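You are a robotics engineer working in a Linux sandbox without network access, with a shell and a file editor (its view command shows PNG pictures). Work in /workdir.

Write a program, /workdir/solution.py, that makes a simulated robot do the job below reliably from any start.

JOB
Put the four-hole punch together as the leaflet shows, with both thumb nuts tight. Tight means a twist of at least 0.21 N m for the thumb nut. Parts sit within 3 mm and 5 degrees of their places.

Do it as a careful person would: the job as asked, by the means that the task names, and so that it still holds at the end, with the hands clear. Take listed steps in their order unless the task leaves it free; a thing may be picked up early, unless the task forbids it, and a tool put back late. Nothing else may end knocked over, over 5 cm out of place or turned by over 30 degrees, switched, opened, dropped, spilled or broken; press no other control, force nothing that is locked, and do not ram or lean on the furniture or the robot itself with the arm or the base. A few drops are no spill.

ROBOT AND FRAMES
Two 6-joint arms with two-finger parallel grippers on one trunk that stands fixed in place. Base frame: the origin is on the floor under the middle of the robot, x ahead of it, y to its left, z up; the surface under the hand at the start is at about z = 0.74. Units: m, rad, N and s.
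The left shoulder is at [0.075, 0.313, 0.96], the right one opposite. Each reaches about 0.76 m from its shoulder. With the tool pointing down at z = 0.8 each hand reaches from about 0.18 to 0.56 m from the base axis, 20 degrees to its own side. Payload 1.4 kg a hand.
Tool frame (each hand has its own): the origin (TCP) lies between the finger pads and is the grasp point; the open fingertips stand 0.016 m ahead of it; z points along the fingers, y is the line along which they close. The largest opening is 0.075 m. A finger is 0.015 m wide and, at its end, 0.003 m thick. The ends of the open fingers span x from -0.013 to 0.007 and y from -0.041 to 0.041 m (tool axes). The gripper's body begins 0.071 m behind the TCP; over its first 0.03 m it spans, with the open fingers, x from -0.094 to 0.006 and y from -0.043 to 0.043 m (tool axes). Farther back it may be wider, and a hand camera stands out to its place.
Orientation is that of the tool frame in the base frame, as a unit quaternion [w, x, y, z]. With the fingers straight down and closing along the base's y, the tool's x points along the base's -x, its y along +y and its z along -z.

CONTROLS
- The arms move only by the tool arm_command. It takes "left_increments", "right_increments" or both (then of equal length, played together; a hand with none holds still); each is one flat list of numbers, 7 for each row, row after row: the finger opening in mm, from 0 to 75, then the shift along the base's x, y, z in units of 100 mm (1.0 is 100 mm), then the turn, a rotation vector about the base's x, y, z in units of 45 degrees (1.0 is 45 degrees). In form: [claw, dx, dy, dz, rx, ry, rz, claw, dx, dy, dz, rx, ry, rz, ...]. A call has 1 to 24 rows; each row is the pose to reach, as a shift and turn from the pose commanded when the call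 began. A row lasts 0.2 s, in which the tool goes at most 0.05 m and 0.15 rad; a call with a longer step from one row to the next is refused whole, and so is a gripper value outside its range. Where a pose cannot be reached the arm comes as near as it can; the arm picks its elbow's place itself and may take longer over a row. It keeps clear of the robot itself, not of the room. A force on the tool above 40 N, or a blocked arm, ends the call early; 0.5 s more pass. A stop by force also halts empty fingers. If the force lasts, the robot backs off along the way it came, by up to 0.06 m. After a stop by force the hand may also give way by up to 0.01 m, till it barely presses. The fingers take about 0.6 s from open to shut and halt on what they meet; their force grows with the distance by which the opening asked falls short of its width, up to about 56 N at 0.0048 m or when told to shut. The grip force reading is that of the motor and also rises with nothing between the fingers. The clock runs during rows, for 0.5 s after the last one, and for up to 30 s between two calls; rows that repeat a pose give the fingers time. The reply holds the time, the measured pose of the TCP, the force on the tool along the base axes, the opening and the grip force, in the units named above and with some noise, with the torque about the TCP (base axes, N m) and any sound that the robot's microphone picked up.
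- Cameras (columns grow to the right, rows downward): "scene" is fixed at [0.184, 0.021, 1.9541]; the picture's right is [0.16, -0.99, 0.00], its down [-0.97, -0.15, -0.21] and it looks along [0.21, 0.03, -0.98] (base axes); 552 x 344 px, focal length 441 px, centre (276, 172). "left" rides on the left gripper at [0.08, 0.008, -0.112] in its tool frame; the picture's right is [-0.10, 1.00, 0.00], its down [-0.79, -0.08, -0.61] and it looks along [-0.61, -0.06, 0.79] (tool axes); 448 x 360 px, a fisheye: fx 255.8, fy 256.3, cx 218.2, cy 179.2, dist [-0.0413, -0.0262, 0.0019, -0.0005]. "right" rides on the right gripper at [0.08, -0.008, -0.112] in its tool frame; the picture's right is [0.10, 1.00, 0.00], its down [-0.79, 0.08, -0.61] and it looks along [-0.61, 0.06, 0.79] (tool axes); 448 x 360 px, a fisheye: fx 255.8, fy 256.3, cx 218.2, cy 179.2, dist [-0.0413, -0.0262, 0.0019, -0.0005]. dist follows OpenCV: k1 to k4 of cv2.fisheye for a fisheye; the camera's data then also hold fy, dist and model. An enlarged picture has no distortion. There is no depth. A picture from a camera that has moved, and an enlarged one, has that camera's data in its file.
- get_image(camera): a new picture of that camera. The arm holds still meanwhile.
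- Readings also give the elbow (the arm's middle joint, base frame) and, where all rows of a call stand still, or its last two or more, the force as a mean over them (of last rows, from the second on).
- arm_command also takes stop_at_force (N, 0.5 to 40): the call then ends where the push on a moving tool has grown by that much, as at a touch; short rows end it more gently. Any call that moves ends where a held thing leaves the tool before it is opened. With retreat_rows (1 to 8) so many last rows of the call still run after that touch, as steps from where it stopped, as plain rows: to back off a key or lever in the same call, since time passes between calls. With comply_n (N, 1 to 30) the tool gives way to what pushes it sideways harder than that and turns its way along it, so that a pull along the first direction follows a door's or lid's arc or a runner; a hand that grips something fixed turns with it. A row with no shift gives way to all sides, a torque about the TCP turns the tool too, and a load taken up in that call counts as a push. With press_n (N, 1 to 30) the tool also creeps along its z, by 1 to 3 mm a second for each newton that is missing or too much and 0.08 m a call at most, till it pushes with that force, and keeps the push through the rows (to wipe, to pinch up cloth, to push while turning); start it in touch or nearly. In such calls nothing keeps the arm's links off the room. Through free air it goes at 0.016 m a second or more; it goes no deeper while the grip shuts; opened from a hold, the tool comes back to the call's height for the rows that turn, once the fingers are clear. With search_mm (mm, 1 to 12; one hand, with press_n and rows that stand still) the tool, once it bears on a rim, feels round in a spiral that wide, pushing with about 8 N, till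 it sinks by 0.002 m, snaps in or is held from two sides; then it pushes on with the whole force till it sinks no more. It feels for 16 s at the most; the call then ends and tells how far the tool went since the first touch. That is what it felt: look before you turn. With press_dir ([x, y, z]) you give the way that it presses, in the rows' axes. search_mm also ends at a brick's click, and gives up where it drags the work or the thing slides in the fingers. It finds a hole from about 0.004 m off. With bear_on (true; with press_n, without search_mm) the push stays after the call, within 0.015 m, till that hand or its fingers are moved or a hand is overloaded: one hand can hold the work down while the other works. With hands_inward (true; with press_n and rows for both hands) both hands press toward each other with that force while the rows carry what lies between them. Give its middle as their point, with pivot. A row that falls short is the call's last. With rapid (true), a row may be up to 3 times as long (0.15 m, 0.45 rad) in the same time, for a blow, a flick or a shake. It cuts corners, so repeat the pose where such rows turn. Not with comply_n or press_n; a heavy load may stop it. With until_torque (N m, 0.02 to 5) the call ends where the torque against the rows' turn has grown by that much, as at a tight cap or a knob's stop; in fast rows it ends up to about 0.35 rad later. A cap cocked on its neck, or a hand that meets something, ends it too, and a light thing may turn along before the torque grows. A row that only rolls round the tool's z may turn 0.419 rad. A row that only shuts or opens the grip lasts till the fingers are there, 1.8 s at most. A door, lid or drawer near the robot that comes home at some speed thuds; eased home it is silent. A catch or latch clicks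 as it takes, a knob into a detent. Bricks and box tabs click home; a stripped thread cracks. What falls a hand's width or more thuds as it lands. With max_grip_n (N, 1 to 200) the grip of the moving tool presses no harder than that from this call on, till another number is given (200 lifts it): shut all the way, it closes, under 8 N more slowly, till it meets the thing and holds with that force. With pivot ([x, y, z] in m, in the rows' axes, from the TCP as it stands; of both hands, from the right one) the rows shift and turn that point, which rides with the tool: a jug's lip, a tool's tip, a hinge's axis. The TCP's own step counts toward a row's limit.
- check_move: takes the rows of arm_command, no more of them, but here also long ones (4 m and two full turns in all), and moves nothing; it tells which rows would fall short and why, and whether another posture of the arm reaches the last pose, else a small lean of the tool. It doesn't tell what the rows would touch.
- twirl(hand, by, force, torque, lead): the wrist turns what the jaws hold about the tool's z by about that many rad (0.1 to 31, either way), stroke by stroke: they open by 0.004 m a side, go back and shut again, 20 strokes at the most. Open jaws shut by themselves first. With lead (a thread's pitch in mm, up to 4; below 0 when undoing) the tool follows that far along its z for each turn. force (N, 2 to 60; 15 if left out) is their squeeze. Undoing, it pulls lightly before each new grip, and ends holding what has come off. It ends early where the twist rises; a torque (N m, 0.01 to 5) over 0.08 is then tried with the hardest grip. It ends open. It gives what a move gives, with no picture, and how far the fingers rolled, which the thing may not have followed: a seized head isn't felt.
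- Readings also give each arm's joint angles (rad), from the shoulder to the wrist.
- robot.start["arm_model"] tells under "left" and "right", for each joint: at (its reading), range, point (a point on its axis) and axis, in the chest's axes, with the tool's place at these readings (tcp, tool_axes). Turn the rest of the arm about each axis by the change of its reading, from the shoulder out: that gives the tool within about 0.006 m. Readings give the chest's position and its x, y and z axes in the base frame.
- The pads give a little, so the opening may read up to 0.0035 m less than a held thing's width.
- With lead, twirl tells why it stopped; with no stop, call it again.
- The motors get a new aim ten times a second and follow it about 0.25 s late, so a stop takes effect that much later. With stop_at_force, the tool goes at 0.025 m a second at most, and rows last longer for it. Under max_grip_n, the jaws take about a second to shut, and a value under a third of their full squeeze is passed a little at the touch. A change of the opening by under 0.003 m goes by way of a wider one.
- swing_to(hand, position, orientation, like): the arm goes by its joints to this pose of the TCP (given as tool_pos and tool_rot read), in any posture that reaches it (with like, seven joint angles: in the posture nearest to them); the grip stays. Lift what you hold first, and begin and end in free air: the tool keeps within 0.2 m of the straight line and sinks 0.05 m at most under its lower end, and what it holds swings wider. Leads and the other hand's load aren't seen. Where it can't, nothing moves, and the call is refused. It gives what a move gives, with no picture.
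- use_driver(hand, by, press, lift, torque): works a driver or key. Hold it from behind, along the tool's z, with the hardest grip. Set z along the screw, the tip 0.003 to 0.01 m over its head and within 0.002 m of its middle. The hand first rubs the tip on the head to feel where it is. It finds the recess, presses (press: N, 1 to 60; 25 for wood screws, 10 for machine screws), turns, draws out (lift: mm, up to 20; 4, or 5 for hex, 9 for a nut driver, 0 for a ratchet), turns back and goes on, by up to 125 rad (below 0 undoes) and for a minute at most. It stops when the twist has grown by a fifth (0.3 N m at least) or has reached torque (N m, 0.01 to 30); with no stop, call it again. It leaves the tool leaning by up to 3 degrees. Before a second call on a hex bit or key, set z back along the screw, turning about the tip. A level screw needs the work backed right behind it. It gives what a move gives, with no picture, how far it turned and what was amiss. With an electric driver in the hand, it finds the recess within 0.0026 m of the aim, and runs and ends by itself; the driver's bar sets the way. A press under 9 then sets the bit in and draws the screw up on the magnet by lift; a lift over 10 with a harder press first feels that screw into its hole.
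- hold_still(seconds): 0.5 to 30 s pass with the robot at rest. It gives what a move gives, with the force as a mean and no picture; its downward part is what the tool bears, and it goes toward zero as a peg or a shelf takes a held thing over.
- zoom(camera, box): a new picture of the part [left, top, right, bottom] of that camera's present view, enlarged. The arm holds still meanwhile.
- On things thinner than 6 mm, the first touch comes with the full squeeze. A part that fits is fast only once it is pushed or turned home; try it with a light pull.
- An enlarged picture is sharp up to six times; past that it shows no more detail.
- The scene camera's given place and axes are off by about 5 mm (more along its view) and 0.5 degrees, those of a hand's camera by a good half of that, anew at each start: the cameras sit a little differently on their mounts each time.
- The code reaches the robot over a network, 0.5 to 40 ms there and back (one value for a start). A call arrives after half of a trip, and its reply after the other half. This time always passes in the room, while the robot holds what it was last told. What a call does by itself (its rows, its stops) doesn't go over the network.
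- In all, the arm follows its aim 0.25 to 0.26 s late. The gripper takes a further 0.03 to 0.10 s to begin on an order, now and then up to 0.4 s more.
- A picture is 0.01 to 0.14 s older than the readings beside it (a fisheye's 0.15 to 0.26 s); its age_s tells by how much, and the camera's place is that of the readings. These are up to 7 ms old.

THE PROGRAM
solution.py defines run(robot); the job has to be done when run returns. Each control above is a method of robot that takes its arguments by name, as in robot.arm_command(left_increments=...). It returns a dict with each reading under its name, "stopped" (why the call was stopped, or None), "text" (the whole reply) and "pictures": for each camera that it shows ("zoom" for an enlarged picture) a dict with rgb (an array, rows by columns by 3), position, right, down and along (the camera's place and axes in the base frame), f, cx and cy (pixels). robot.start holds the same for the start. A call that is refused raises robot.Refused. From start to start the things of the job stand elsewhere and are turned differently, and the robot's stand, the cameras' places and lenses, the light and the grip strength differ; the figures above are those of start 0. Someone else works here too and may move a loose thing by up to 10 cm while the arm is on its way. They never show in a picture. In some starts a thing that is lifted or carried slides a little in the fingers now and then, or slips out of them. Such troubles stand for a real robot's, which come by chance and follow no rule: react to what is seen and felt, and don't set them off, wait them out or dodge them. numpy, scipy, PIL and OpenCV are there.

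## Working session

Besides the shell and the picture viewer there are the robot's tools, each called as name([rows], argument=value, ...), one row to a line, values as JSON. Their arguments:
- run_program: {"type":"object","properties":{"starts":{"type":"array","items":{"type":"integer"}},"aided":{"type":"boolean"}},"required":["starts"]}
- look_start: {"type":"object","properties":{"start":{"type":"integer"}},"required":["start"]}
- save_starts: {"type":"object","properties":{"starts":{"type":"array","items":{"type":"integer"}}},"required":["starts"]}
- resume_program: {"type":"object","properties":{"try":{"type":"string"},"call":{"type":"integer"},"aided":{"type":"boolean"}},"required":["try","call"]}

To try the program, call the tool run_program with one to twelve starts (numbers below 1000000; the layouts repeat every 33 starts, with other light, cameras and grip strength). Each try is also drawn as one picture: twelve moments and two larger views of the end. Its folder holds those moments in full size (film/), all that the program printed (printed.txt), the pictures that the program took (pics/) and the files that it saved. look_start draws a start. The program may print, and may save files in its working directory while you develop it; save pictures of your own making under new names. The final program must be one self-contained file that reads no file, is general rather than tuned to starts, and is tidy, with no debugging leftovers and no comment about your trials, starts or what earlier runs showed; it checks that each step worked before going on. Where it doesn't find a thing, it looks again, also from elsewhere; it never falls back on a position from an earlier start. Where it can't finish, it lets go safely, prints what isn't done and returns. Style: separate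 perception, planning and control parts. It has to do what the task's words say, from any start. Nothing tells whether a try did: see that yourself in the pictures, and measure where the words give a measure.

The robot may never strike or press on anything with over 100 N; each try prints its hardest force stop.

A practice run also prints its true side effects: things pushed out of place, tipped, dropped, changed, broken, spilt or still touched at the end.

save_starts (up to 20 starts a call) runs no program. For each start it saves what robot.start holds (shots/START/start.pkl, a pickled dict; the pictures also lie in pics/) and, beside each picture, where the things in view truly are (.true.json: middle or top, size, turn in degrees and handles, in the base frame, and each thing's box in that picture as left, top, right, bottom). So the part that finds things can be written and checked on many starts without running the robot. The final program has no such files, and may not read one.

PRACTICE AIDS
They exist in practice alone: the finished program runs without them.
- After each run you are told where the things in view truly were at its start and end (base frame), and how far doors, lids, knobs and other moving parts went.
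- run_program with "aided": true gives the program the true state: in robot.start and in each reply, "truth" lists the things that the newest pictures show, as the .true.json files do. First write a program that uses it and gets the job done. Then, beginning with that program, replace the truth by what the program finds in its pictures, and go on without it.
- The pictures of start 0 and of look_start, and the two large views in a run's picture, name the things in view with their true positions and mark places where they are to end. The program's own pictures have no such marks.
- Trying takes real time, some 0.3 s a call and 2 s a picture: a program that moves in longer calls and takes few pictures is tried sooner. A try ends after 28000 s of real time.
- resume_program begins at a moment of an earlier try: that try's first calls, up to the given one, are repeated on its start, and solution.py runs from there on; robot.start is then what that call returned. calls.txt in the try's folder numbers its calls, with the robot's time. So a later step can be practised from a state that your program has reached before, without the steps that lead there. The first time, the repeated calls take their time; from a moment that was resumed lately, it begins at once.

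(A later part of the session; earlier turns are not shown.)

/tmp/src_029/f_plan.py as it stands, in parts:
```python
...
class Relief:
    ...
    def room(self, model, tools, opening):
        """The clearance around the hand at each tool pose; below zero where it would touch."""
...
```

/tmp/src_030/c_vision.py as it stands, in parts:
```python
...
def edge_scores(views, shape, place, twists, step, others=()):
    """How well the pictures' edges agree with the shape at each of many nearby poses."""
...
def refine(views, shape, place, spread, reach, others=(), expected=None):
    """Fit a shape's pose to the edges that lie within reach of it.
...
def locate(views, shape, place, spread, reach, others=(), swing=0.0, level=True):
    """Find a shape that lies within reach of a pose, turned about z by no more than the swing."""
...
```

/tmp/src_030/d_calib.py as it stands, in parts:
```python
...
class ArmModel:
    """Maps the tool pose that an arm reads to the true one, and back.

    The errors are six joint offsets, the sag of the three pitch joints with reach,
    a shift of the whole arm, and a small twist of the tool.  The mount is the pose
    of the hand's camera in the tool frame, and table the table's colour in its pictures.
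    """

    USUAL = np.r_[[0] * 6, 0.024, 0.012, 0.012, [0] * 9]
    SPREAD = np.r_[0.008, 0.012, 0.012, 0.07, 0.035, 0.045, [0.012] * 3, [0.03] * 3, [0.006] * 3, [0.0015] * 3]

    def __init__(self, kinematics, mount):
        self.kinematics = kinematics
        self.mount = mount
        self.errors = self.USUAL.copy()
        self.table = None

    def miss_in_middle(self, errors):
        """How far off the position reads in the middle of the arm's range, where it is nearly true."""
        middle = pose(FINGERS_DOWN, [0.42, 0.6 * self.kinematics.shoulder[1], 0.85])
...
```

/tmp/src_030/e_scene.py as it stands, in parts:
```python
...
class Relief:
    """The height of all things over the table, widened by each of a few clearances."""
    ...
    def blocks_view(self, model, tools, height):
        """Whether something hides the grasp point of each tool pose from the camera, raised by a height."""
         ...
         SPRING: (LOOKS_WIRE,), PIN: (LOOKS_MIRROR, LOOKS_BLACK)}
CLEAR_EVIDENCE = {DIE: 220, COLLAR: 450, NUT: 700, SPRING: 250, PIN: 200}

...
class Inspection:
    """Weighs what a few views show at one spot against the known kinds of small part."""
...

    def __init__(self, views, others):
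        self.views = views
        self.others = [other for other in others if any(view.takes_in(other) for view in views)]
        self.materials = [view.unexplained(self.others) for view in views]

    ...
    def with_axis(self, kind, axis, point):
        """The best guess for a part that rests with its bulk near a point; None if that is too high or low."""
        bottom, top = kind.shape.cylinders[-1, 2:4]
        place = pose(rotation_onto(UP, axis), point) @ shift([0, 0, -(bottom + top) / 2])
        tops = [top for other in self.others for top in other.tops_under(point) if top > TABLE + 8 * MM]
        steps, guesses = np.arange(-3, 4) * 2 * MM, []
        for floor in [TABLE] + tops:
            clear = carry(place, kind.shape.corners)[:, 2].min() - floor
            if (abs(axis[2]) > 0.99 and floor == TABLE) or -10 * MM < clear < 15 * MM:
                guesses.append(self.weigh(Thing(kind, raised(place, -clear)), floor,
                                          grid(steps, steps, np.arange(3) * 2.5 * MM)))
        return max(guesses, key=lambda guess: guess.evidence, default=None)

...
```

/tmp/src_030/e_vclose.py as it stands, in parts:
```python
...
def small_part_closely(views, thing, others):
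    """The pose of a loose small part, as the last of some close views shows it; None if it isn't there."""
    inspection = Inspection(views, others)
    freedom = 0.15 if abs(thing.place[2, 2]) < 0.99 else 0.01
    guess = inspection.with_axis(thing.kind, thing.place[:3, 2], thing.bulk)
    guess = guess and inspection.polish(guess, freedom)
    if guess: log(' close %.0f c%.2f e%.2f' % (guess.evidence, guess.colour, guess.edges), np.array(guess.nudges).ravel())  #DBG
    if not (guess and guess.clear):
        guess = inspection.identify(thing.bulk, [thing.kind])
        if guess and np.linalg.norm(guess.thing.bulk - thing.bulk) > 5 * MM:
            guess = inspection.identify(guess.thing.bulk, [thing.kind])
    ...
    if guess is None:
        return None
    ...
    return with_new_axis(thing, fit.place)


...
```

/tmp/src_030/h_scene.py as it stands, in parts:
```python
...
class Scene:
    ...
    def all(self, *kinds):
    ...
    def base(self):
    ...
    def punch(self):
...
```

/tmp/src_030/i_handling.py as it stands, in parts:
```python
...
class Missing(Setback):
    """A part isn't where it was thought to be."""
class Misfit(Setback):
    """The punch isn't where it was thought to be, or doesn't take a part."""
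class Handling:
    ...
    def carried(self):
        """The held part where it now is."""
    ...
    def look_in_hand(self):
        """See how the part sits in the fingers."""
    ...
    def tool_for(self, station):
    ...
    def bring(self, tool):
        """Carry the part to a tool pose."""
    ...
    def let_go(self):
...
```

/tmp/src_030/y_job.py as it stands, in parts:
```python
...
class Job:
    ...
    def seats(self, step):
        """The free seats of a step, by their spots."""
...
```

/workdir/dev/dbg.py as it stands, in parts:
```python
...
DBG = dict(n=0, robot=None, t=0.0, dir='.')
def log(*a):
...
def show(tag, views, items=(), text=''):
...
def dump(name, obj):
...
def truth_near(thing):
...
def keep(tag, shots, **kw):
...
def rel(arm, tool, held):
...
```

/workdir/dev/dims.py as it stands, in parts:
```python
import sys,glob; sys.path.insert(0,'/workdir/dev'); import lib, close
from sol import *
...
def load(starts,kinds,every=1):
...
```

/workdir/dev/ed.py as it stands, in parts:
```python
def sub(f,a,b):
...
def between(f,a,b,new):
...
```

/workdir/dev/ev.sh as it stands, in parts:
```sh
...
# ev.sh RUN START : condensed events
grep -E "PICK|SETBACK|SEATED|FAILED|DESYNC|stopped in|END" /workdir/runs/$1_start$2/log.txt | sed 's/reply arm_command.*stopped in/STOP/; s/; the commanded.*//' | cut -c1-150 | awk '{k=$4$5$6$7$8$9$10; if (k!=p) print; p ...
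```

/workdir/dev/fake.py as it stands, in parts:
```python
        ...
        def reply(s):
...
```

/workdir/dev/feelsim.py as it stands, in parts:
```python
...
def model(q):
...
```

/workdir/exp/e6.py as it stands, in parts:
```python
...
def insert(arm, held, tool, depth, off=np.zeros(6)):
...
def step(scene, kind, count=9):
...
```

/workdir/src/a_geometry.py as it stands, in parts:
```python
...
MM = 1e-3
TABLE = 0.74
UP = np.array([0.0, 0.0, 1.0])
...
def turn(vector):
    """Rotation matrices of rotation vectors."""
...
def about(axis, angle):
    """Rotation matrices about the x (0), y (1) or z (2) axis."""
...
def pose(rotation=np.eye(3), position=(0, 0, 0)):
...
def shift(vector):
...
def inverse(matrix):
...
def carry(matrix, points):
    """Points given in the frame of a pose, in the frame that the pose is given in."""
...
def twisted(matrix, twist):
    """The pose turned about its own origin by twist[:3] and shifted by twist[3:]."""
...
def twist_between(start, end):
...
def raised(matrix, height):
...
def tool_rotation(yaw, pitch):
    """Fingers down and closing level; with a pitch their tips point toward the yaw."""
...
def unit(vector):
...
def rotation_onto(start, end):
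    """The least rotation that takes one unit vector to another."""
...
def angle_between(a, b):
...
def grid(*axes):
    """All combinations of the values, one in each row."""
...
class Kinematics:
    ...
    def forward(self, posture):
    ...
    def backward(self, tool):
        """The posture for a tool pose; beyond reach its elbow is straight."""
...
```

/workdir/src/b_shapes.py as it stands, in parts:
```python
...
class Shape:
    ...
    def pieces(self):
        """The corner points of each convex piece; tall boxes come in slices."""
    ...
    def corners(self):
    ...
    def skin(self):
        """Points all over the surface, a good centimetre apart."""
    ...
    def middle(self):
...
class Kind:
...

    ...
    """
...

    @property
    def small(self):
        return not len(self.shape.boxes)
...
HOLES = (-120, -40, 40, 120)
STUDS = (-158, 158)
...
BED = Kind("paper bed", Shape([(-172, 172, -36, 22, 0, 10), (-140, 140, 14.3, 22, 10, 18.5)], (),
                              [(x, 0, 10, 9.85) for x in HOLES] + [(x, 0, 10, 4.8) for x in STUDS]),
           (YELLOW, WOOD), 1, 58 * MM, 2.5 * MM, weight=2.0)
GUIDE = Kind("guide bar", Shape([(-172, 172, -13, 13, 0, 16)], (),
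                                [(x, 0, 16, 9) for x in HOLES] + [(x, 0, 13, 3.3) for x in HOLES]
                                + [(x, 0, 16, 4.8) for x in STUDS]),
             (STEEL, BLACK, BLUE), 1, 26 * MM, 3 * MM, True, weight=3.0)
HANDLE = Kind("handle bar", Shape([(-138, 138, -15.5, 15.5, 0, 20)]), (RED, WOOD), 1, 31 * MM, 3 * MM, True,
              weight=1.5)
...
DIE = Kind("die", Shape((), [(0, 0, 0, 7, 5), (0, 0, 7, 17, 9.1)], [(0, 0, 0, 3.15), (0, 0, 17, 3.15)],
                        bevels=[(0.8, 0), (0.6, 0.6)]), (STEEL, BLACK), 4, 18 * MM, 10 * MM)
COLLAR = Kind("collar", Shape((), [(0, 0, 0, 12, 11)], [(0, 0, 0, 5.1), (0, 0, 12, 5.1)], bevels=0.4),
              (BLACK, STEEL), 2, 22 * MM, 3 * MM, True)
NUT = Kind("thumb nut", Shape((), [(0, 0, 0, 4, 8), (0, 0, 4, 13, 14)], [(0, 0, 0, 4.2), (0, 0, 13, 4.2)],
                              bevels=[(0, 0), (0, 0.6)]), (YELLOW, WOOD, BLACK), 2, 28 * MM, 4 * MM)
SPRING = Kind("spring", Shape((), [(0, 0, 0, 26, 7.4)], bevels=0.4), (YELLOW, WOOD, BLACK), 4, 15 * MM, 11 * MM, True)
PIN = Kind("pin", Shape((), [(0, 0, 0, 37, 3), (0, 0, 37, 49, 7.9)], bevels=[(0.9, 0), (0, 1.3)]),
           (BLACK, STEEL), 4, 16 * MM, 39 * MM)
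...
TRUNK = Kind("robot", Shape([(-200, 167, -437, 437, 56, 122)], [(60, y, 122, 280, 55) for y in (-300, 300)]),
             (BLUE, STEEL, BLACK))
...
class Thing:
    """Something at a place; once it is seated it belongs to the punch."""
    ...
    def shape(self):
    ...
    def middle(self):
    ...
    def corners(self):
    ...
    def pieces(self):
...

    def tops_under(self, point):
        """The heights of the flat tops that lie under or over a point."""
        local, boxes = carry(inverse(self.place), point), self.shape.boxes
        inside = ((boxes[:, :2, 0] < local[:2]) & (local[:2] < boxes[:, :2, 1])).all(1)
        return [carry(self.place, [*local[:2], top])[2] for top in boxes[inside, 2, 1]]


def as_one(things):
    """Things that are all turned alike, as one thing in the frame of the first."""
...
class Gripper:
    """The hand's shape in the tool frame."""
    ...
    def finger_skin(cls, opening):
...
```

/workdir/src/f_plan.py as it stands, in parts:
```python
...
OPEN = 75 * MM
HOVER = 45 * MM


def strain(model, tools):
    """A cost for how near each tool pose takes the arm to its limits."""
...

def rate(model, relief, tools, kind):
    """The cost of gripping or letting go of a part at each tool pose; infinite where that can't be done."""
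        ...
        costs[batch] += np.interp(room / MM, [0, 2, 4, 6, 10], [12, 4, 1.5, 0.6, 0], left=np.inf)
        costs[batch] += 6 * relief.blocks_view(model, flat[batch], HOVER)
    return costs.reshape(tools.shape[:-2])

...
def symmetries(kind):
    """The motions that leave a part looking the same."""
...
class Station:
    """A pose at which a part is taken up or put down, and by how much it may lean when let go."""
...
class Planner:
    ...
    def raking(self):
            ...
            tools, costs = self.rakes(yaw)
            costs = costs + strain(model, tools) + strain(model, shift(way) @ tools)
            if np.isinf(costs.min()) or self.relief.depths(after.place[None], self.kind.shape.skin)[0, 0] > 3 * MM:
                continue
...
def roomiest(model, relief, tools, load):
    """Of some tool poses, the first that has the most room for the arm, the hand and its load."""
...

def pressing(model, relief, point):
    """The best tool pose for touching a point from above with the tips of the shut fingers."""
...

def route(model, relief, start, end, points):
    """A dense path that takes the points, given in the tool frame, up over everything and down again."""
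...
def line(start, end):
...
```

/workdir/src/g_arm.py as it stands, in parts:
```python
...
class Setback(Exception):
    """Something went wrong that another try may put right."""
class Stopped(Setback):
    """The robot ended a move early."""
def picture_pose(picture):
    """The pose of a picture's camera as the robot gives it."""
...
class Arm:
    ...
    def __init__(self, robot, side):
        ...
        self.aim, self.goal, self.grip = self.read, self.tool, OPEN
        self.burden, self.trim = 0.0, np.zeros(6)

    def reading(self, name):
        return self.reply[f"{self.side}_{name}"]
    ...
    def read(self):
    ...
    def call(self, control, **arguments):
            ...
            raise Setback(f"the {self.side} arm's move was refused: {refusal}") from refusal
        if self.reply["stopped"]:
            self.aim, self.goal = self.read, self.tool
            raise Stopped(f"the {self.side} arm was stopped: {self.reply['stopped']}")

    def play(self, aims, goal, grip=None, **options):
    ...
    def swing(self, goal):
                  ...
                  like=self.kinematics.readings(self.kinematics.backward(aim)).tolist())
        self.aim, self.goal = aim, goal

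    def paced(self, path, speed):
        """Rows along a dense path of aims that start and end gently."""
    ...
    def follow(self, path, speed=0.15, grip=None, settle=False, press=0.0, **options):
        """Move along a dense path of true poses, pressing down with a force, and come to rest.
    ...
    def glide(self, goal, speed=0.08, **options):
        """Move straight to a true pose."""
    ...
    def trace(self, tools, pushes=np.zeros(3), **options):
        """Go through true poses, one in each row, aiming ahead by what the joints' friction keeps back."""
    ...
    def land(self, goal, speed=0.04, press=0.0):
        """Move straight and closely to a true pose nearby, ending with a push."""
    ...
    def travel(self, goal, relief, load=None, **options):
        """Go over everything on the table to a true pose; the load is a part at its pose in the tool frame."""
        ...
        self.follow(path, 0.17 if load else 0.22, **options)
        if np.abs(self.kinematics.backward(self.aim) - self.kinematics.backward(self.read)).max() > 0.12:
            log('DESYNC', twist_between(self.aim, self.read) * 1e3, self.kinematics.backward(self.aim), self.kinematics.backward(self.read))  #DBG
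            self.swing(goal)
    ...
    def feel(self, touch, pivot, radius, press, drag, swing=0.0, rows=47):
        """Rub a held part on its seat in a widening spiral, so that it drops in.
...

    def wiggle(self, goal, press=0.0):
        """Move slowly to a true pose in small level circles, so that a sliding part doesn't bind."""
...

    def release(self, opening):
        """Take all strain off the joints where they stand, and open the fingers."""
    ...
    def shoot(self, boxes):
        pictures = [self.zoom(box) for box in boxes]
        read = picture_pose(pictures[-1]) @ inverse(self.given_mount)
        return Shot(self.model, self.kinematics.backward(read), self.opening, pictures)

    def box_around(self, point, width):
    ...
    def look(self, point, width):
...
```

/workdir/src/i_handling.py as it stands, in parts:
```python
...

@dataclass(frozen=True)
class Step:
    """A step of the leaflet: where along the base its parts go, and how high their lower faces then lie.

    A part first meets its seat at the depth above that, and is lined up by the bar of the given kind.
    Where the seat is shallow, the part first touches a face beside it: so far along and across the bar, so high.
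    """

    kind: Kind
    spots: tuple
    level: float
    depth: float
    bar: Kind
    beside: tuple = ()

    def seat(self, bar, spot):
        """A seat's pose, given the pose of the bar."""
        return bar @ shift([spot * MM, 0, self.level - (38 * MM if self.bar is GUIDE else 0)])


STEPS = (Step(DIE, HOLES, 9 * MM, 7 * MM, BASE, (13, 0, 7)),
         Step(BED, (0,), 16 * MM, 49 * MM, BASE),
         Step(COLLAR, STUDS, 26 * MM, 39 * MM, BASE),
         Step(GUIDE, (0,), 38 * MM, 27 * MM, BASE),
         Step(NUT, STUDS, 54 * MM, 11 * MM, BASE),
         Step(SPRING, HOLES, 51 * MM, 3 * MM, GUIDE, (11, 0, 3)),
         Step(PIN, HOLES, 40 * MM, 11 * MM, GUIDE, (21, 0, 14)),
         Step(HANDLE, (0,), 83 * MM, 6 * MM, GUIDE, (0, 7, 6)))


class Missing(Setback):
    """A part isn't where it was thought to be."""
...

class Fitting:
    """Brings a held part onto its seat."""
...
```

```bash
cd /workdir; cat > dev/guard.py <<'E'
import sys,glob,re; sys.path.insert(0,'/workdir/dev'); import lib, close
from sol import *
out=pickle.load(open('/workdir/runs/031_start9/dbg/checks.pkl','rb'))
pts=np.vstack([Gripper.finger_skin(OPEN),Gripper.BODY.skin])
for tag,aims,text in out:
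    if tag[0]!='trunk': continue
    rows=[int(r) for r in re.findall(r"row (\d+): the arm would meet",text)]
    i=rows[0]-1 if rows else len(aims)-1
    P=carry(aims[i],pts); m=(P[:,2]>0.796-.012)&(P[:,2]<0.862+.012)
    print(tag[1],'%4.0f'%np.degrees(tag[2]),tag[3],'hit' if rows else '   ','x %.0f'%(aims[i][0,3]*1e3),'front %.0f'%(P[m,0].min()*1e3), text[:60].replace('\n',' ') if not rows else '')
E
python3 dev/guard.py
```

```text
-0.3  -90 0 hit x 224 front 161 
-0.3  -90 0.4 hit x 224 front 161 
-0.3  -45 0 hit x 206 front 157 
-0.3  -45 0.4 hit x 272 front 178 
-0.3    0 0 hit x 200 front 193 
-0.3    0 0.4 hit x 290 front 162 
-0.3   45 0 hit x 206 front 157 
-0.3   45 0.4 hit x 260 front 166 
-0.3   90 0 hit x 224 front 161 
-0.3   90 0.4 hit x 224 front 161 
-0.15  -90 0     x 158 front 96 right hand would fall short: row 9, 10, 11, 12, 13, 14, 15, 
-0.15  -45 0 hit x 206 front 157 
-0.15  -45 0.4 hit x 272 front 178 
-0.15    0 0 hit x 164 front 157 
-0.15    0 0.4 hit x 290 front 162 
-0.15   45 0 hit x 206 front 157 
-0.15   45 0.4 hit x 260 front 166 
-0.15   90 0 hit x 224 front 161 
-0.15   90 0.4 hit x 224 front 161 
-0.15  135 0 hit x 266 front 154 
-0.15  135 0.4 hit x 248 front 155 
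0.0  -45 0 hit x 206 front 157 
0.0  -45 0.4 hit x 272 front 178 
0.0    0 0 hit x 164 front 157 
0.0    0 0.4 hit x 290 front 162 
0.0   45 0 hit x 206 front 157 
0.0   45 0.4 hit x 260 front 166 
0.0   90 0 hit x 224 front 161 
0.0   90 0.4 hit x 224 front 161 
0.0  135 0 hit x 266 front 154 
0.0  135 0.4 hit x 248 front 155 
0.1  -45 0 hit x 206 front 157 
0.1  -45 0.4 hit x 272 front 178 
0.1    0 0 hit x 164 front 157 
0.1    0 0.4 hit x 290 front 162 
0.1   45 0     x 158 front 109 right hand would fall short: row 1, 16, 17, 18, 19, 20, 21, 
0.1   45 0.4 hit x 260 front 166 
0.1   90 0     x 158 front 96 right hand would fall short: row 1, 13, 14, 15, 16, 17, 18, 
0.1   90 0.4 hit x 224 front 161 
0.1  135 0 hit x 266 front 154 
0.1  135 0.4 hit x 248 front 155 
0.1  180 0 hit x 254 front 158 
```

```bash
cd /workdir/dev; python3 - <<'E'
from ed import *
between('f_plan.py','def strain(model, tools):','def rate(','''HAND_OUTLINE = np.vstack([Gripper.finger_skin(OPEN)[::3], Gripper.BODY.skin[::5], Gripper.BODY.pieces[0]])


def trunk_gap(read):
    """How far the open hand stays in front of the trunk at each tool pose, as the robot reckons it."""
    flat = read.reshape(-1, 4, 4)
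    gaps = np.full(len(flat), 1.0)
    near = np.flatnonzero(flat[:, 0, 3] < 0.4)
    x, y, z = np.moveaxis(flat[near, :3, :3] @ HAND_OUTLINE.T + flat[near, :3, 3:], 1, 0)
    (_, front), (_, side), (bottom, top) = TRUNK.shape.boxes[0]
    level = (np.abs(y) < side + 12 * MM) & (z > TABLE + bottom - 12 * MM) & (z < TABLE + top + 12 * MM)
    gaps[near] = np.where(level, x - front, 1.0).min(1)
    return gaps.reshape(read.shape[:-2])


def strain(model, tools):
    """A cost for how near each tool pose takes the arm to its limits, and the hand to the trunk."""
    kinematics, posture = model.kinematics, model.posture(tools)
    spare = np.minimum(posture - kinematics.low, kinematics.high - posture) - 0.03
    spare[..., 2] = np.minimum(spare[..., 2], (posture[..., 2] - kinematics.LEAST_ELBOW + 0.04) / 3)
    costs = np.where((spare > 0).all(-1), (0.1 / np.maximum(spare, 0.004)).sum(-1) ** 1.5 / 3, np.inf)
    return costs + np.interp(trunk_gap(kinematics.forward(posture)) / MM, [4, 12, 22], [20, 4, 0], left=np.inf)


def ill_luck(model, tools):
    """A cost for tool poses that are like those at which this arm has failed."""
    costs = np.zeros(len(tools))
    for failed in model.failures:
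        twists = twist_between(failed, tools) / np.repeat([0.5, 30 * MM], 3)
        costs += 5 * np.exp(-np.square(twists).sum(1))
    return costs


''')
sub('f_plan.py','''        costs[batch] += 6 * relief.blocks_view(model, flat[batch], HOVER)
''','''        costs[batch] += 6 * relief.blocks_view(model, flat[batch], HOVER) + ill_luck(model, flat[batch])
''')
sub('f_plan.py','''            costs = costs + strain(model, tools) + strain(model, shift(way) @ tools)
''','''            costs = costs + strain(model, tools) + strain(model, shift(way) @ tools) + ill_luck(model, tools)
''')
sub('d_calib.py','''        self.table = None

    def miss_in''','''        self.table = None
        self.failures = []

    def miss_in''')
sub('d_calib.py','''    of the hand's camera in the tool frame, and table the table's colour in its pictures.
''','''    of the hand's camera in the tool frame, table the table's colour in its pictures, and
    failures the tool poses at which something went wrong.
''')
sub('f_plan.py','HOVER = 45 * MM\n\n\nHAND','HOVER = 45 * MM\nHAND')
between('f_plan.py','def pressing(','def route(','''def lookout(model, relief, now, part, across, seen_from):
    """The cost and the best tool pose for a look at a part: from a new side, and if it can be, across the punch."""
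    standoff = 55 * MM + part.shape.height / 2 if part.kind.small else 0.13
    rotations = tool_rotation(*grid(np.radians(np.arange(0, 360, 10)), np.radians([-10, 0, 10, 20, 30, 40])).T)
    tools = pose(rotations, part.middle) @ shift([0, 0, -standoff])
    rays = unit(part.middle - (tools @ model.mount)[:, :3, 3])
    costs = strain(model, tools) + 0.7 * np.abs(model.posture(tools) - model.posture(now)).max(1)
    costs += (2 if part.kind.small else 6) * (1 - np.abs(rays @ across))
    for eye in seen_from:
        costs += 100 * (0.5 - angle_between(rays, part.middle - eye)).clip(0)
    costs[relief.room(model, tools, OPEN) < 10 * MM] = np.inf
    return costs.min(), tools[costs.argmin()]


''')
sub('g_arm.py','''            raise Stopped(f"the {self.side} arm was stopped: {self.reply['stopped']}")
''','''            raise Stopped(f"the {self.side} arm was stopped: {self.reply['stopped']}")
''')
E
grep -h "out of reach" /workdir/runs/030_*/log.txt | sed 's/.*out of reach/out of reach/; s/", "[lr].*//' | cut -c1-260 | awk 'length>150' | head -5; grep -h "stopped in" /workdir/runs/030_*/log.txt | sed 's/.*stopped in/stopped in/; s/[0-9.]\+/N/g' | cut -c1-260 | sort | uniq -c | sort -rn; grep -h SETBACK /workdir/runs/030_*/log.txt | grep stopped | sed 's/.*SETBACK//' | sort | uniq -c
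```

```text
out of reach, approached as far as the arm can: row 1 (row 1: joint 4 at its end (1 is at the shoulder); short by 0.019 m and 0.0 rad)', "right joints allow a turn about the tool's z of: [0.873, 0.0]"]
out of reach, approached as far as the arm can: row 7 (row 7: joint 4 at its end (1 is at the shoulder); short by 0.011 m and 0.0 rad)', "right joints allow a turn about the tool's z of: [0.873, 0.0]"]
out of reach, approached as far as the arm can: row 1 (row 1: joint 4 at its end (1 is at the shoulder); short by 0.017 m and 0.0 rad)', "right joints allow a turn about the tool's z of: [0.873, 0.0]"]
out of reach, approached as far as the arm can: row 6 (row 6: joint 4 at its end (1 is at the shoulder); short by 0.011 m and 0.0 rad)', "right joints allow a turn about the tool's z of: [0.873, 0.0]"]
out of reach, approached as far as the arm can: row 1 (row 1: joint 4 at its end (1 is at the shoulder); short by 0.018 m and 0.0 rad)', "right joints allow a turn about the tool's z of: [0.873, 0.0]"]
     13 stopped in row N (right hand): the force on the tool passed its limit at N N (the readings are from after the stop); the commanded pose is now the measured one']
     12 stopped in row N (right hand): the force on the tool passed its limit at N N (the readings are from after the stop); the commanded pose is now the measured one
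      6 stopped in row N (right hand): the held thing left the tool; the commanded pose is now the measured one']
      5 stopped in row N (left hand): the torque grew by the amount asked; the commanded pose is now the measured one']
      3 stopped in row N (right hand): the held thing left the tool; the commanded pose is now the measured one
      2 stopped in row N (right hand): the torque grew by the amount asked; the commanded pose is now the measured one']
      1 stopped in row N (right hand): the arm was blocked; the commanded pose is now the measured one']
      1 stopped in row N (right hand): the arm was blocked; the commanded pose is now the measured one
      1 stopped in row N (left hand): the held thing left the tool; the commanded pose is now the measured one']
      1 stopped in row N (left hand): the held thing left the tool; the commanded pose is now the measured one
      1  the left arm was stopped: stopped in row 1 (left hand): the held thing left the tool; the commanded pose is now the measured one
      1  the right arm was stopped: stopped in row 1 (right hand): the arm was blocked; the commanded pose is now the measured one
      1  the right arm was stopped: stopped in row 11 (right hand): the held thing left the tool; the commanded pose is now the measured one
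      1  the right arm was stopped: stopped in row 2 (right hand): the held thing left the tool; the commanded pose is now the measured one
      1  the right arm was stopped: stopped in row 24 (right hand): the held thing left the tool; the commanded pose is now the measured one
      3  the right arm was stopped: stopped in row 3 (right hand): the force on the tool passed its limit at 40 N (the readings are from after the stop); the commanded pose is now the measured one
      1  the right arm was stopped: stopped in row 4 (right hand): the force on the tool passed its limit at 40 N (the readings are from after the stop); the commanded pose is now the measured one
      4  the right arm was stopped: stopped in row 5 (right hand): the force on the tool passed its limit at 40 N (the readings are from after the stop); the commanded pose is now the measured one
      1  the right arm was stopped: stopped in row 5 (right hand): the force on the tool passed its limit at 42 N (the readings are from after the stop); the commanded pose is now the measured one
      1  the right arm was stopped: stopped in row 6 (right hand): the force on the tool passed its limit at 40 N (the readings are from after the stop); the commanded pose is now the measured one
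      1  the right arm was stopped: stopped in row 7 (right hand): the force on the tool passed its limit at 40 N (the readings are from after the stop); the commanded pose is now the measured one
```

```bash
cd /workdir/dev; python3 - <<'E'
from ed import *
# --- arm
sub('g_arm.py','''        if self.reply["stopped"]:
            self.aim, self.goal = self.read, self.tool
            raise Stopped(f"the {self.side} arm was stopped: {self.reply['stopped']}")
''','''        short = "out of reach" in self.reply["text"]
        if short or self.reply["stopped"]:
            self.aim, self.goal, self.adrift = self.read, self.tool, self.adrift or short
            raise Stopped(f"the {self.side} arm was stopped: {self.reply['stopped'] or 'a pose is out of reach'}")
''')
sub('g_arm.py','''        self.burden, self.trim = 0.0, np.zeros(6)

    def reading''','''        self.burden, self.trim, self.adrift = 0.0, np.zeros(6), False

    def reading''')
sub('g_arm.py','''        self.aim, self.goal = aim, goal

    def paced''','''        self.aim, self.goal, self.adrift = aim, goal, False

    def paced''')
sub('g_arm.py','''        if np.abs(self.kinematics.backward(self.aim) - self.kinematics.backward(self.read)).max() > 0.12:
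''','''        lag = self.kinematics.backward(self.aim) - self.kinematics.backward(self.read)
        if self.adrift or np.abs(lag).max() > 0.12:
''')
between('g_arm.py','    def wiggle(','    def release(','''    def wiggle(self, goal, size, press, rows=0):
        """Move slowly down to a true pose, to and fro in ever new directions, so that a sliding part doesn't catch."""
        twist = twist_between(self.goal, goal)
        rows = max(rows, 4 + int(np.linalg.norm(twist[3:]) / (1.3 * MM)))
        row = np.arange(1, rows + 1)
        sizes = size * np.sin(row * 2 * np.pi / 5) * (row < rows - 1)
        shifts = sizes[:, None] * about(2, 0.15 * row - goal[2, 3] / (6 * MM))[..., 0]
        parts = np.minimum(row * 1.3 * MM / np.linalg.norm(twist[3:]), 1)
        self.trace(shift(shifts) @ twisted(self.goal, parts[:, None] * twist), -press * UP)

''')
sub('g_arm.py','''        read = picture_pose(pictures[-1]) @ inverse(self.given_mount)
''','''        read = picture_pose(pictures[-1]) @ inverse(self.given_mount)
        if np.abs(self.kinematics.backward(self.aim) - self.kinematics.backward(read) - self.trim).max() > 0.03: log('LAG', (self.kinematics.backward(self.aim) - self.kinematics.backward(read)) * 1e3, 'elbow %.2f' % self.kinematics.backward(self.aim)[2])  #DBG
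''')
# --- view
sub('c_vision.py','''    @property
    def eye(self):''','''    def moved(self, motion):
        view = copy.copy(self)
        view.camera = motion @ self.camera
        return view

    @property
    def eye(self):''')
sub('b_shapes.py','''    def tops_under(self, point):
        """The heights of the flat tops that lie under or over a point."""
        local, boxes = carry(inverse(self.place), point), self.shape.boxes
        inside = ((boxes[:, :2, 0] < local[:2]) & (local[:2] < boxes[:, :2, 1])).all(1)
        return [carry(self.place, [*local[:2], top])[2] for top in boxes[inside, 2, 1]]
''','''    def floors_under(self, point, sunk):
        """The heights of the flat tops that lie under or over a point, and of floors sunk into the holes there."""
        local, boxes, rims = carry(inverse(self.place), point), self.shape.boxes, self.shape.rims
        inside = ((boxes[:, :2, 0] < local[:2]) & (local[:2] < boxes[:, :2, 1])).all(1)
        tops = list(boxes[inside, 2, 1])
        if tops and sunk and (np.linalg.norm(rims[:, :2] - local[:2], axis=1) < 9 * MM).any():
            tops.append(max(tops) - sunk)
        return [carry(self.place, [*local[:2], top])[2] for top in tops]
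''')
sub('e_scene.py','''CLEAR_EVIDENCE = {''','''SUNK_IN_SEAT = {DIE: 7 * MM, SPRING: 3 * MM, PIN: 14 * MM}
CLEAR_EVIDENCE = {''')
sub('e_scene.py','''    def __init__(self, views, others):
        self.views = views
''','''    def __init__(self, views, others, floors=()):
        self.views, self.floors = views, list(floors)
''')
sub('e_scene.py','''        tops = [top for other in self.others for top in other.tops_under(point) if top > TABLE + 8 * MM]
        steps, guesses = np.arange(-3, 4) * 2 * MM, []
        for floor in [TABLE] + tops:
''','''        floors = [floor for other in self.others for floor in other.floors_under(point, SUNK_IN_SEAT.get(kind))]
        steps, guesses = np.arange(-3, 4) * 2 * MM, []
        for floor in [TABLE] + [floor for floor in floors + self.floors if floor > TABLE + 8 * MM]:
''')
sub('e_vclose.py','''    inspection = Inspection(views, others)
''','''    inspection = Inspection(views, others, [thing.corners[:, 2].min() - MM])
''')
open('/workdir/src/e_vclose.py','a').write('''

def main_axis(thing):
    """The two ends of a bar, or of a small part's axis."""
    half = [0, 0, thing.shape.height / 2] if thing.kind.small else [STUDS[1] * MM, 0, 0]
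    return carry(thing.place, thing.shape.middle + np.outer([-1, 1], half))


def sits_like(part, seated):
    """Whether a part lies as it does on its seat, as nearly as pictures can tell."""
    misses = main_axis(part) - main_axis(seated)
    lean = angle_between(part.place[:3, 2], seated.place[:3, 2])
    return np.abs(misses[:, 2]).max() < 2.7 * MM and np.linalg.norm(misses.mean(0)[:2]) < 3 * MM and lean < 0.12


def on_or_off_seat(views, seated, others, heights):
    """Fit a part that should lie on its seat, but may lean, or stand beside it or at one of some heights over it."""
    shape, seat = seated.shape, seated.place
    spread = [0.1, 0.1, 0.02] + [0.004] * 3
    fit = refine(views, shape, seat, spread, 2 * MM, others)
    if fit.share > 0.72 and sits_like(Thing(seated.kind, fit.place), seated):
        return fit
    if seated.kind.small:
        leans = [np.zeros(3)] + [tilt * about(2, yaw)[:, 0] for tilt in (0.2, 0.45) for yaw in np.arange(8) * np.pi / 4]
        shifts = grid([0], [0], [0], *[np.arange(-5, 6) * 2 * MM] * 2, heights)
        trials = [(seat @ pose(turn(lean)), shifts) for lean in leans]
    else:
        first, second, across = grid(heights, heights, np.arange(-3, 4) * 2 * MM).T
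        twists = np.outer((first - second) / np.ptp(STUDS) / MM, np.eye(6)[1])
        twists[:, 4], twists[:, 5] = across, (first + second) / 2
        trials = [(seat @ pose(about(0, roll)), twists) for roll in (0, -0.15, 0.15)]
    starts = []
    for place, twists in trials:
        scores = edge_scores(views, shape, place, twists, 2 * MM, others)
        starts += [(scores[index], twisted(place, twists[index])) for index in np.argsort(-scores)[:2]]
    starts.sort(key=lambda start: -start[0])
    other = max((refine(views, shape, place, spread, 2 * MM, others) for _, place in starts[:8]),
                key=lambda other: other.share)
    log(' seat wide %.2f -> %.2f' % (fit.share, other.share), twist_between(seat, fit.place) * 1e3, twist_between(seat, other.place) * 1e3)  #DBG
    return other if other.share > fit.share + 0.06 else fit
''')
# --- handling
between('i_handling.py','@dataclass(frozen=True)\nclass Step:','class Missing(','''@dataclass(frozen=True)
class Step:
    """A step of the leaflet: where along the base its parts go, and how high their lower faces then lie.

    A part first meets its seat at the depth above that.  If it doesn't go over the studs, its seat is
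    shallow, and it first touches a face beside it: so far along and across the punch, and so high.
    """

    kind: Kind
    spots: tuple
    level: float
    depth: float
    beside: tuple = ()

    def seat(self, base, spot):
        """A seat's pose, given the pose of the base."""
        return base @ shift([spot * MM, 0, self.level])


STEPS = (Step(DIE, HOLES, 11 * MM, 7 * MM, (13, 0, 7)),
         Step(BED, (0,), 18 * MM, 48 * MM),
         Step(COLLAR, STUDS, 28 * MM, 38 * MM),
         Step(GUIDE, (0,), 40 * MM, 26 * MM),
         Step(NUT, STUDS, 56 * MM, 10 * MM),
         Step(SPRING, HOLES, 53 * MM, 3 * MM, (11, 0, 3)),
         Step(PIN, HOLES, 42 * MM, 11 * MM, (21, 0, 14)),
         Step(HANDLE, (0,), 85 * MM, 6 * MM, (0, 7, 6)))


''')
between('i_handling.py','class Fitting:',None,'''class Checking:
    """One arm looks at the punch, and at a part that belongs on one of its seats."""

    def __init__(self, scene, arm, thing, step, spot):
        self.scene, self.arm, self.thing, self.step, self.spot = scene, arm, thing, step, spot
        self.kind = step.kind
        self.punch = as_one([part for part in scene.punch if part is not thing])

    @property
    def seat(self):
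        return self.step.seat(self.punch.place, self.spot)

    def look_at_punch(self, point, width, reach, hiding):
        """See where the punch lies from here; return the shot, or None if the punch isn't seen."""
        shot = self.arm.look(point, width)
        spread = [0.005, 0.005, 1.5 * reach, reach, reach, 0.003]
        keep('ref', [shot], kind=self.kind.name, place=self.punch.place, hiding=[(t.kind.name, t.place) for t in hiding], punch=[(t.kind.name, t.place) for t in self.scene.punch if t is not self.thing])  #DBG
        fit = locate(shot.views(), self.punch.shape, self.punch.place, spread, reach, hiding)
        show('ref', shot.views(), [Thing(self.punch.kind, fit.place)] + hiding, '%.2f' % fit.share)  #DBG
        log(' ref %.2f %.0f' % (fit.share, fit.length * 1e3), twist_between(self.seat, self.step.seat(fit.place, self.spot)) * 1e3, 'sd', np.sqrt(np.diag(np.linalg.inv(fit.information + np.diag(1 / np.square(spread))))) * 1e3)  #DBG
        if fit.share < 0.45:
            return None
        self.punch.place = fit.place
        return shot

    def view_from_here(self):
        """The views of the seat, with their cameras placed in the punch's frame."""
        part = Thing(self.kind, self.seat)
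        shot = self.look_at_punch(part.middle, 0.13 if self.kind.small else 0.4, 7 * MM, [part])
        return [view.moved(inverse(self.punch.place)) for view in shot.views()] if shot else []

    def next_lookout(self, views):
        eyes = [carry(self.punch.place, view.eye) for view in views]
        return lookout(self.arm.model, Relief(self.scene.things), self.arm.goal, Thing(self.kind, self.seat),
                       self.seat[:3, 1], eyes)

    def part_in(self, views):
        """The part as the views show it in the punch's frame, and whether it sits; None if it isn't seen."""
        seated = Thing(self.kind, self.step.seat(pose(), self.spot))
        heights = np.arange(-28 * MM if self.kind is PIN else 0, self.step.depth + 3 * MM, 2 * MM)
        fit = on_or_off_seat(views, seated, [Thing(self.punch.kind, pose())], heights)
        part = Thing(self.kind, fit.place)
        dump('done%04d' % (DBG['n'] + 1), dict(views=[(v.rgb, v.focal, v.centre, v.camera, v.masked) for v in views], kind=self.kind.name, spot=self.spot, punch=[(t.kind.name, inverse(self.scene.base.place) @ t.place) for t in self.scene.punch if t is not self.thing], truth=DBG['robot'].truth)); n = show('done', views, [part], '%.2f' % fit.share)  #DBG
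        log(' done', self.kind.name, n, len(views), '%.2f' % fit.share, twist_between(seated.place, fit.place) * 1e3, sits_like(part, seated), truth_near(Thing(self.kind, self.punch.place @ fit.place)))  #DBG
        return (part, sits_like(part, seated)) if fit.share > 0.4 else (None, False)

    def check(self, views):
        """Make sure that the part lies on its seat, by views from two sides, and from a third if in doubt."""
        part = None
        for _ in range(3):
            cost, tool = self.next_lookout(views)
            if np.isfinite(cost):
                self.arm.travel(tool, Relief(self.scene.things), grip=OPEN)
                views = views + self.view_from_here()
            if len(views) > 1:
                part, sits = self.part_in(views)
                if sits:
                    return
                if len(views) > 2:
                    break
        if not views:
            raise Misfit("the punch isn't seen")
        if part is None:
            raise Missing(f"the {self.kind.name} isn't seen on its seat", self.thing)
        self.thing.place = self.punch.place @ part.place
        raise Setback(f"the {self.kind.name} doesn't sit right")


class Fitting(Checking):
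    """Brings a held part onto its seat."""

    # For each try: by how much the aim lies farther from the camera, and the radius, push and drag of the rubbing.
    TRIES = ((0, 5 * MM, 3.0, 1.5), (2 * MM, 6 * MM, 3.5, 2.2), (-2 * MM, 4 * MM, 3.0, 0.8),
             (-3 * MM, 8 * MM, 3.5, 2.0), (3 * MM, 7 * MM, 4.5, 3.5))
    PLAY = 1.5 * MM

    def __init__(self, handling, step, spot):
        super().__init__(handling.scene, handling.arm, handling.thing, step, spot)
        self.handling = handling
        self.on_studs = not step.beside

    @property
    def clear(self):
        """The height over the seat at which the part is clear of everything."""
        return 37 * MM if self.kind is PIN else self.step.depth

    @property
    def inside(self):
        """The height over the seat below which the part has surely found its way in."""
        return self.step.depth - 8 * MM if self.on_studs else 0.6 * self.step.depth

    @property
    def sight_line(self):
        return unit(self.seat[:3, 3] - (self.arm.goal @ self.arm.model.mount)[:3, 3])

    def find_punch(self, point, width):
        """Look for the punch with the part in hand, more widely if need be."""
        hiding = [self.handling.carried]
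        if not any(self.look_at_punch(point, scale * width, scale * 7 * MM, hiding) for scale in (1, 2)):
            raise Misfit("the punch isn't seen")

    def seated_pose(self, now):
        """The part's pose on its seat that takes the least turn from a present one."""
        if not self.kind.small:
            return min(self.seat @ symmetries(self.kind), key=lambda place: np.abs(twist_between(place, now)).sum())
        flipped = now[2, 2] < 0
        upright = rotation_onto(now[:3, 2], -UP if flipped else UP) @ now[:3, :3]
        return pose(upright, self.seat[:3, 3] + flipped * self.kind.shape.height * UP)

    def tool(self):
        """The tool pose that puts the part on its seat."""
        held = self.handling.held.place
        return self.seated_pose(self.arm.goal @ held) @ inverse(held)

    def heights(self, part):
        """How far the part's two ends are above its seat, in the order of the studs."""
        ends = part.shape.middle + np.outer(STUDS, [not self.kind.small, 0, 0]) * MM
        ends = carry(inverse(self.seat) @ part.place, ends)
        return ends[ends[:, 0].argsort(), 2] - part.shape.middle[2]

    def gaps(self):
        """How far the held part's ends still are above its seat; a bar may have swung in the fingers."""
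        if not (self.kind.small and self.handling.holding):
            self.handling.look_in_hand()
        log('  gap', self.heights(self.handling.carried) * 1e3, rel(self.arm, self.tool(), self.handling.held), self.arm.reading('wrist_force'))  #DBG
        return self.heights(self.handling.carried)

    def to_one_side(self, tool, along, across):
        """A tool pose shifted along and across the punch, to the side with more room; inward if both have it."""
        ways = np.outer([-1, 1] if self.spot > 0 else [1, -1], self.seat[:3, :2] @ [along, across])
        return roomiest(self.arm.model, self.handling.relief, shift(ways) @ tool, self.handling.held)

    def arrive(self):
        """Bring the part over its seat; a bar, which would hide it, stops beside it first."""
        handling, seat = self.handling, self.seat
        hover = raised(handling.tool_for(Station(seat)), self.clear + 20 * MM)
        if self.kind.small:
            handling.bring(hover)
            return
        aside = self.to_one_side(hover, 0, 0.1)
        handling.bring(aside)
        self.find_punch(seat[:3, 3] + 0.1 * (aside - hover)[:3, 3], 0.3)
        self.arm.glide(raised(self.tool(), self.clear + 15 * MM), 0.12)

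    def line_up(self):
        self.handling.look_in_hand()
        point = self.seat[:3, 3] + self.step.depth * UP
        if self.kind.small:
            self.find_punch(point, 0.16)
        elif self.kind is not BED:
            self.look_at_punch(point, 0.3, 2 * MM, [self.handling.carried])

    def sound(self):
        """Touch the face beside the seat with the part, and put the seat where that shows it to be.

        A single picture errs mostly along its line of sight, so the seat moves partly along that.
        """
        arm, (along, across, height) = self.arm, np.multiply(self.step.beside, MM)
        touch = self.to_one_side(raised(self.tool(), height), along, across)
        above = max(self.clear, height) - height + 9 * MM
        arm.follow(np.concatenate([line(arm.goal, raised(touch, above)),
                                   line(raised(touch, above), raised(touch, 8 * MM))]), 0.08)
        for beyond in (6 * MM, 11 * MM):
            arm.land(raised(touch, -beyond), 0.025)
            misses = self.gaps() - height
            if misses.mean() > 3.5 * MM - beyond:
                break
        else:
            raise Misfit(f"the {self.kind.name} finds nothing beside its seat")
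        arm.glide(raised(touch, misses.mean() + above))
        ray = self.sight_line
        slide = (misses.mean() + self.PLAY) * ray[2] / (ray[2] ** 2 + 0.8) * ray[:2] * self.kind.small
        log('  sound', misses * 1e3, 'ray', ray * 100, 'slide', slide * 1e3)  #DBG
        lean = -np.diff(misses)[0] / np.ptp(STUDS) / MM * self.seat[:3, 1]
        motion = twisted(self.seat, np.r_[lean, slide, misses.mean()]) @ inverse(self.seat)
        self.punch.place = motion @ self.punch.place

    def below(self, height):
        """The tool pose straight under or over the present one that has the part so high over its seat."""
        tool, held = self.tool(), self.handling.held
        drift = self.handling.carried.middle - carry(tool @ held.place, held.shape.middle)
        return shift(np.r_[0.8 * drift[:2], height]) @ tool

    def sink(self):
        """Follow the part down for as long as it goes, and return the height of its upper end.

        Where it catches on the way down its studs, it is wiggled ever more widely.
        """
        top, stalls, stuck = self.gaps().max(), 0, 0
        stride = 16 * MM if self.kind.small else 9 * MM
        lowest = -9 * MM if self.kind is PIN else -3 * MM
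        while 2 * MM < top < self.step.depth - 3 * MM:
            goal = self.below(max(top - stride, lowest))
            if self.on_studs:
                self.arm.wiggle(goal, (2 + 0.8 * stuck) * MM, 0.5, 23 if stuck else 0)
            else:
                self.arm.land(goal, 0.03, 0.5)
            before, top = top, self.gaps().max()
            stuck = stuck + 1 if before - top < 3 * MM else 0
            stalls += stuck > 0
            if stuck and not (self.on_studs and 5 * MM < top < self.inside and stalls < 7 and stuck < 5):
                break
        return top

    def find_way_in(self, farther, radius, press, drag):
        """Lower the part, and rub it about if it doesn't drop in at once; True once it is in its seat."""
        arm, depth = self.arm, self.step.depth
        home = shift(farther * unit(self.sight_line * [1, 1, 0])) @ self.tool()
        arm.glide(raised(home, self.clear + 6 * MM), settle=True)
        log('  settled', rel(arm, self.tool(), self.handling.held))  #DBG
        if self.kind is PIN:
            radius *= 0.6
            arm.land(raised(home, self.clear - 7 * MM), 0.02)
            if self.gaps().max() > self.clear - 3.5 * MM:
                return False
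        arm.land(raised(home, depth - 7 * MM), 0.025, 0.5)
        top = self.sink()
        if top > self.inside:
            touch = raised(home, np.clip(top, depth - 6 * MM, depth + 6 * MM) if self.on_studs else depth)
            arm.feel(touch, self.handling.carried.middle, radius, press, drag, 0 if self.kind.small else 0.03)
            arm.land(self.below(min(top, depth + 6 * MM) - 7 * MM), 0.02, 0.5)
            top = self.sink()
        if self.kind is PIN and top < -6 * MM:
            raise Misfit("the pin finds no spring to rest on")
        return top < (7 * MM if self.on_studs else self.inside)

    def fit(self):
        self.arrive()
        for way in self.TRIES:
            self.line_up()
            if not self.on_studs:
                self.sound()
            if self.find_way_in(*way):
                self.handling.let_go()
                return
            self.arm.glide(self.below(self.clear + 20 * MM))
        raise Misfit(f"the {self.kind.name} doesn't go into its seat")
''')
E
```

```text
(no output)
```

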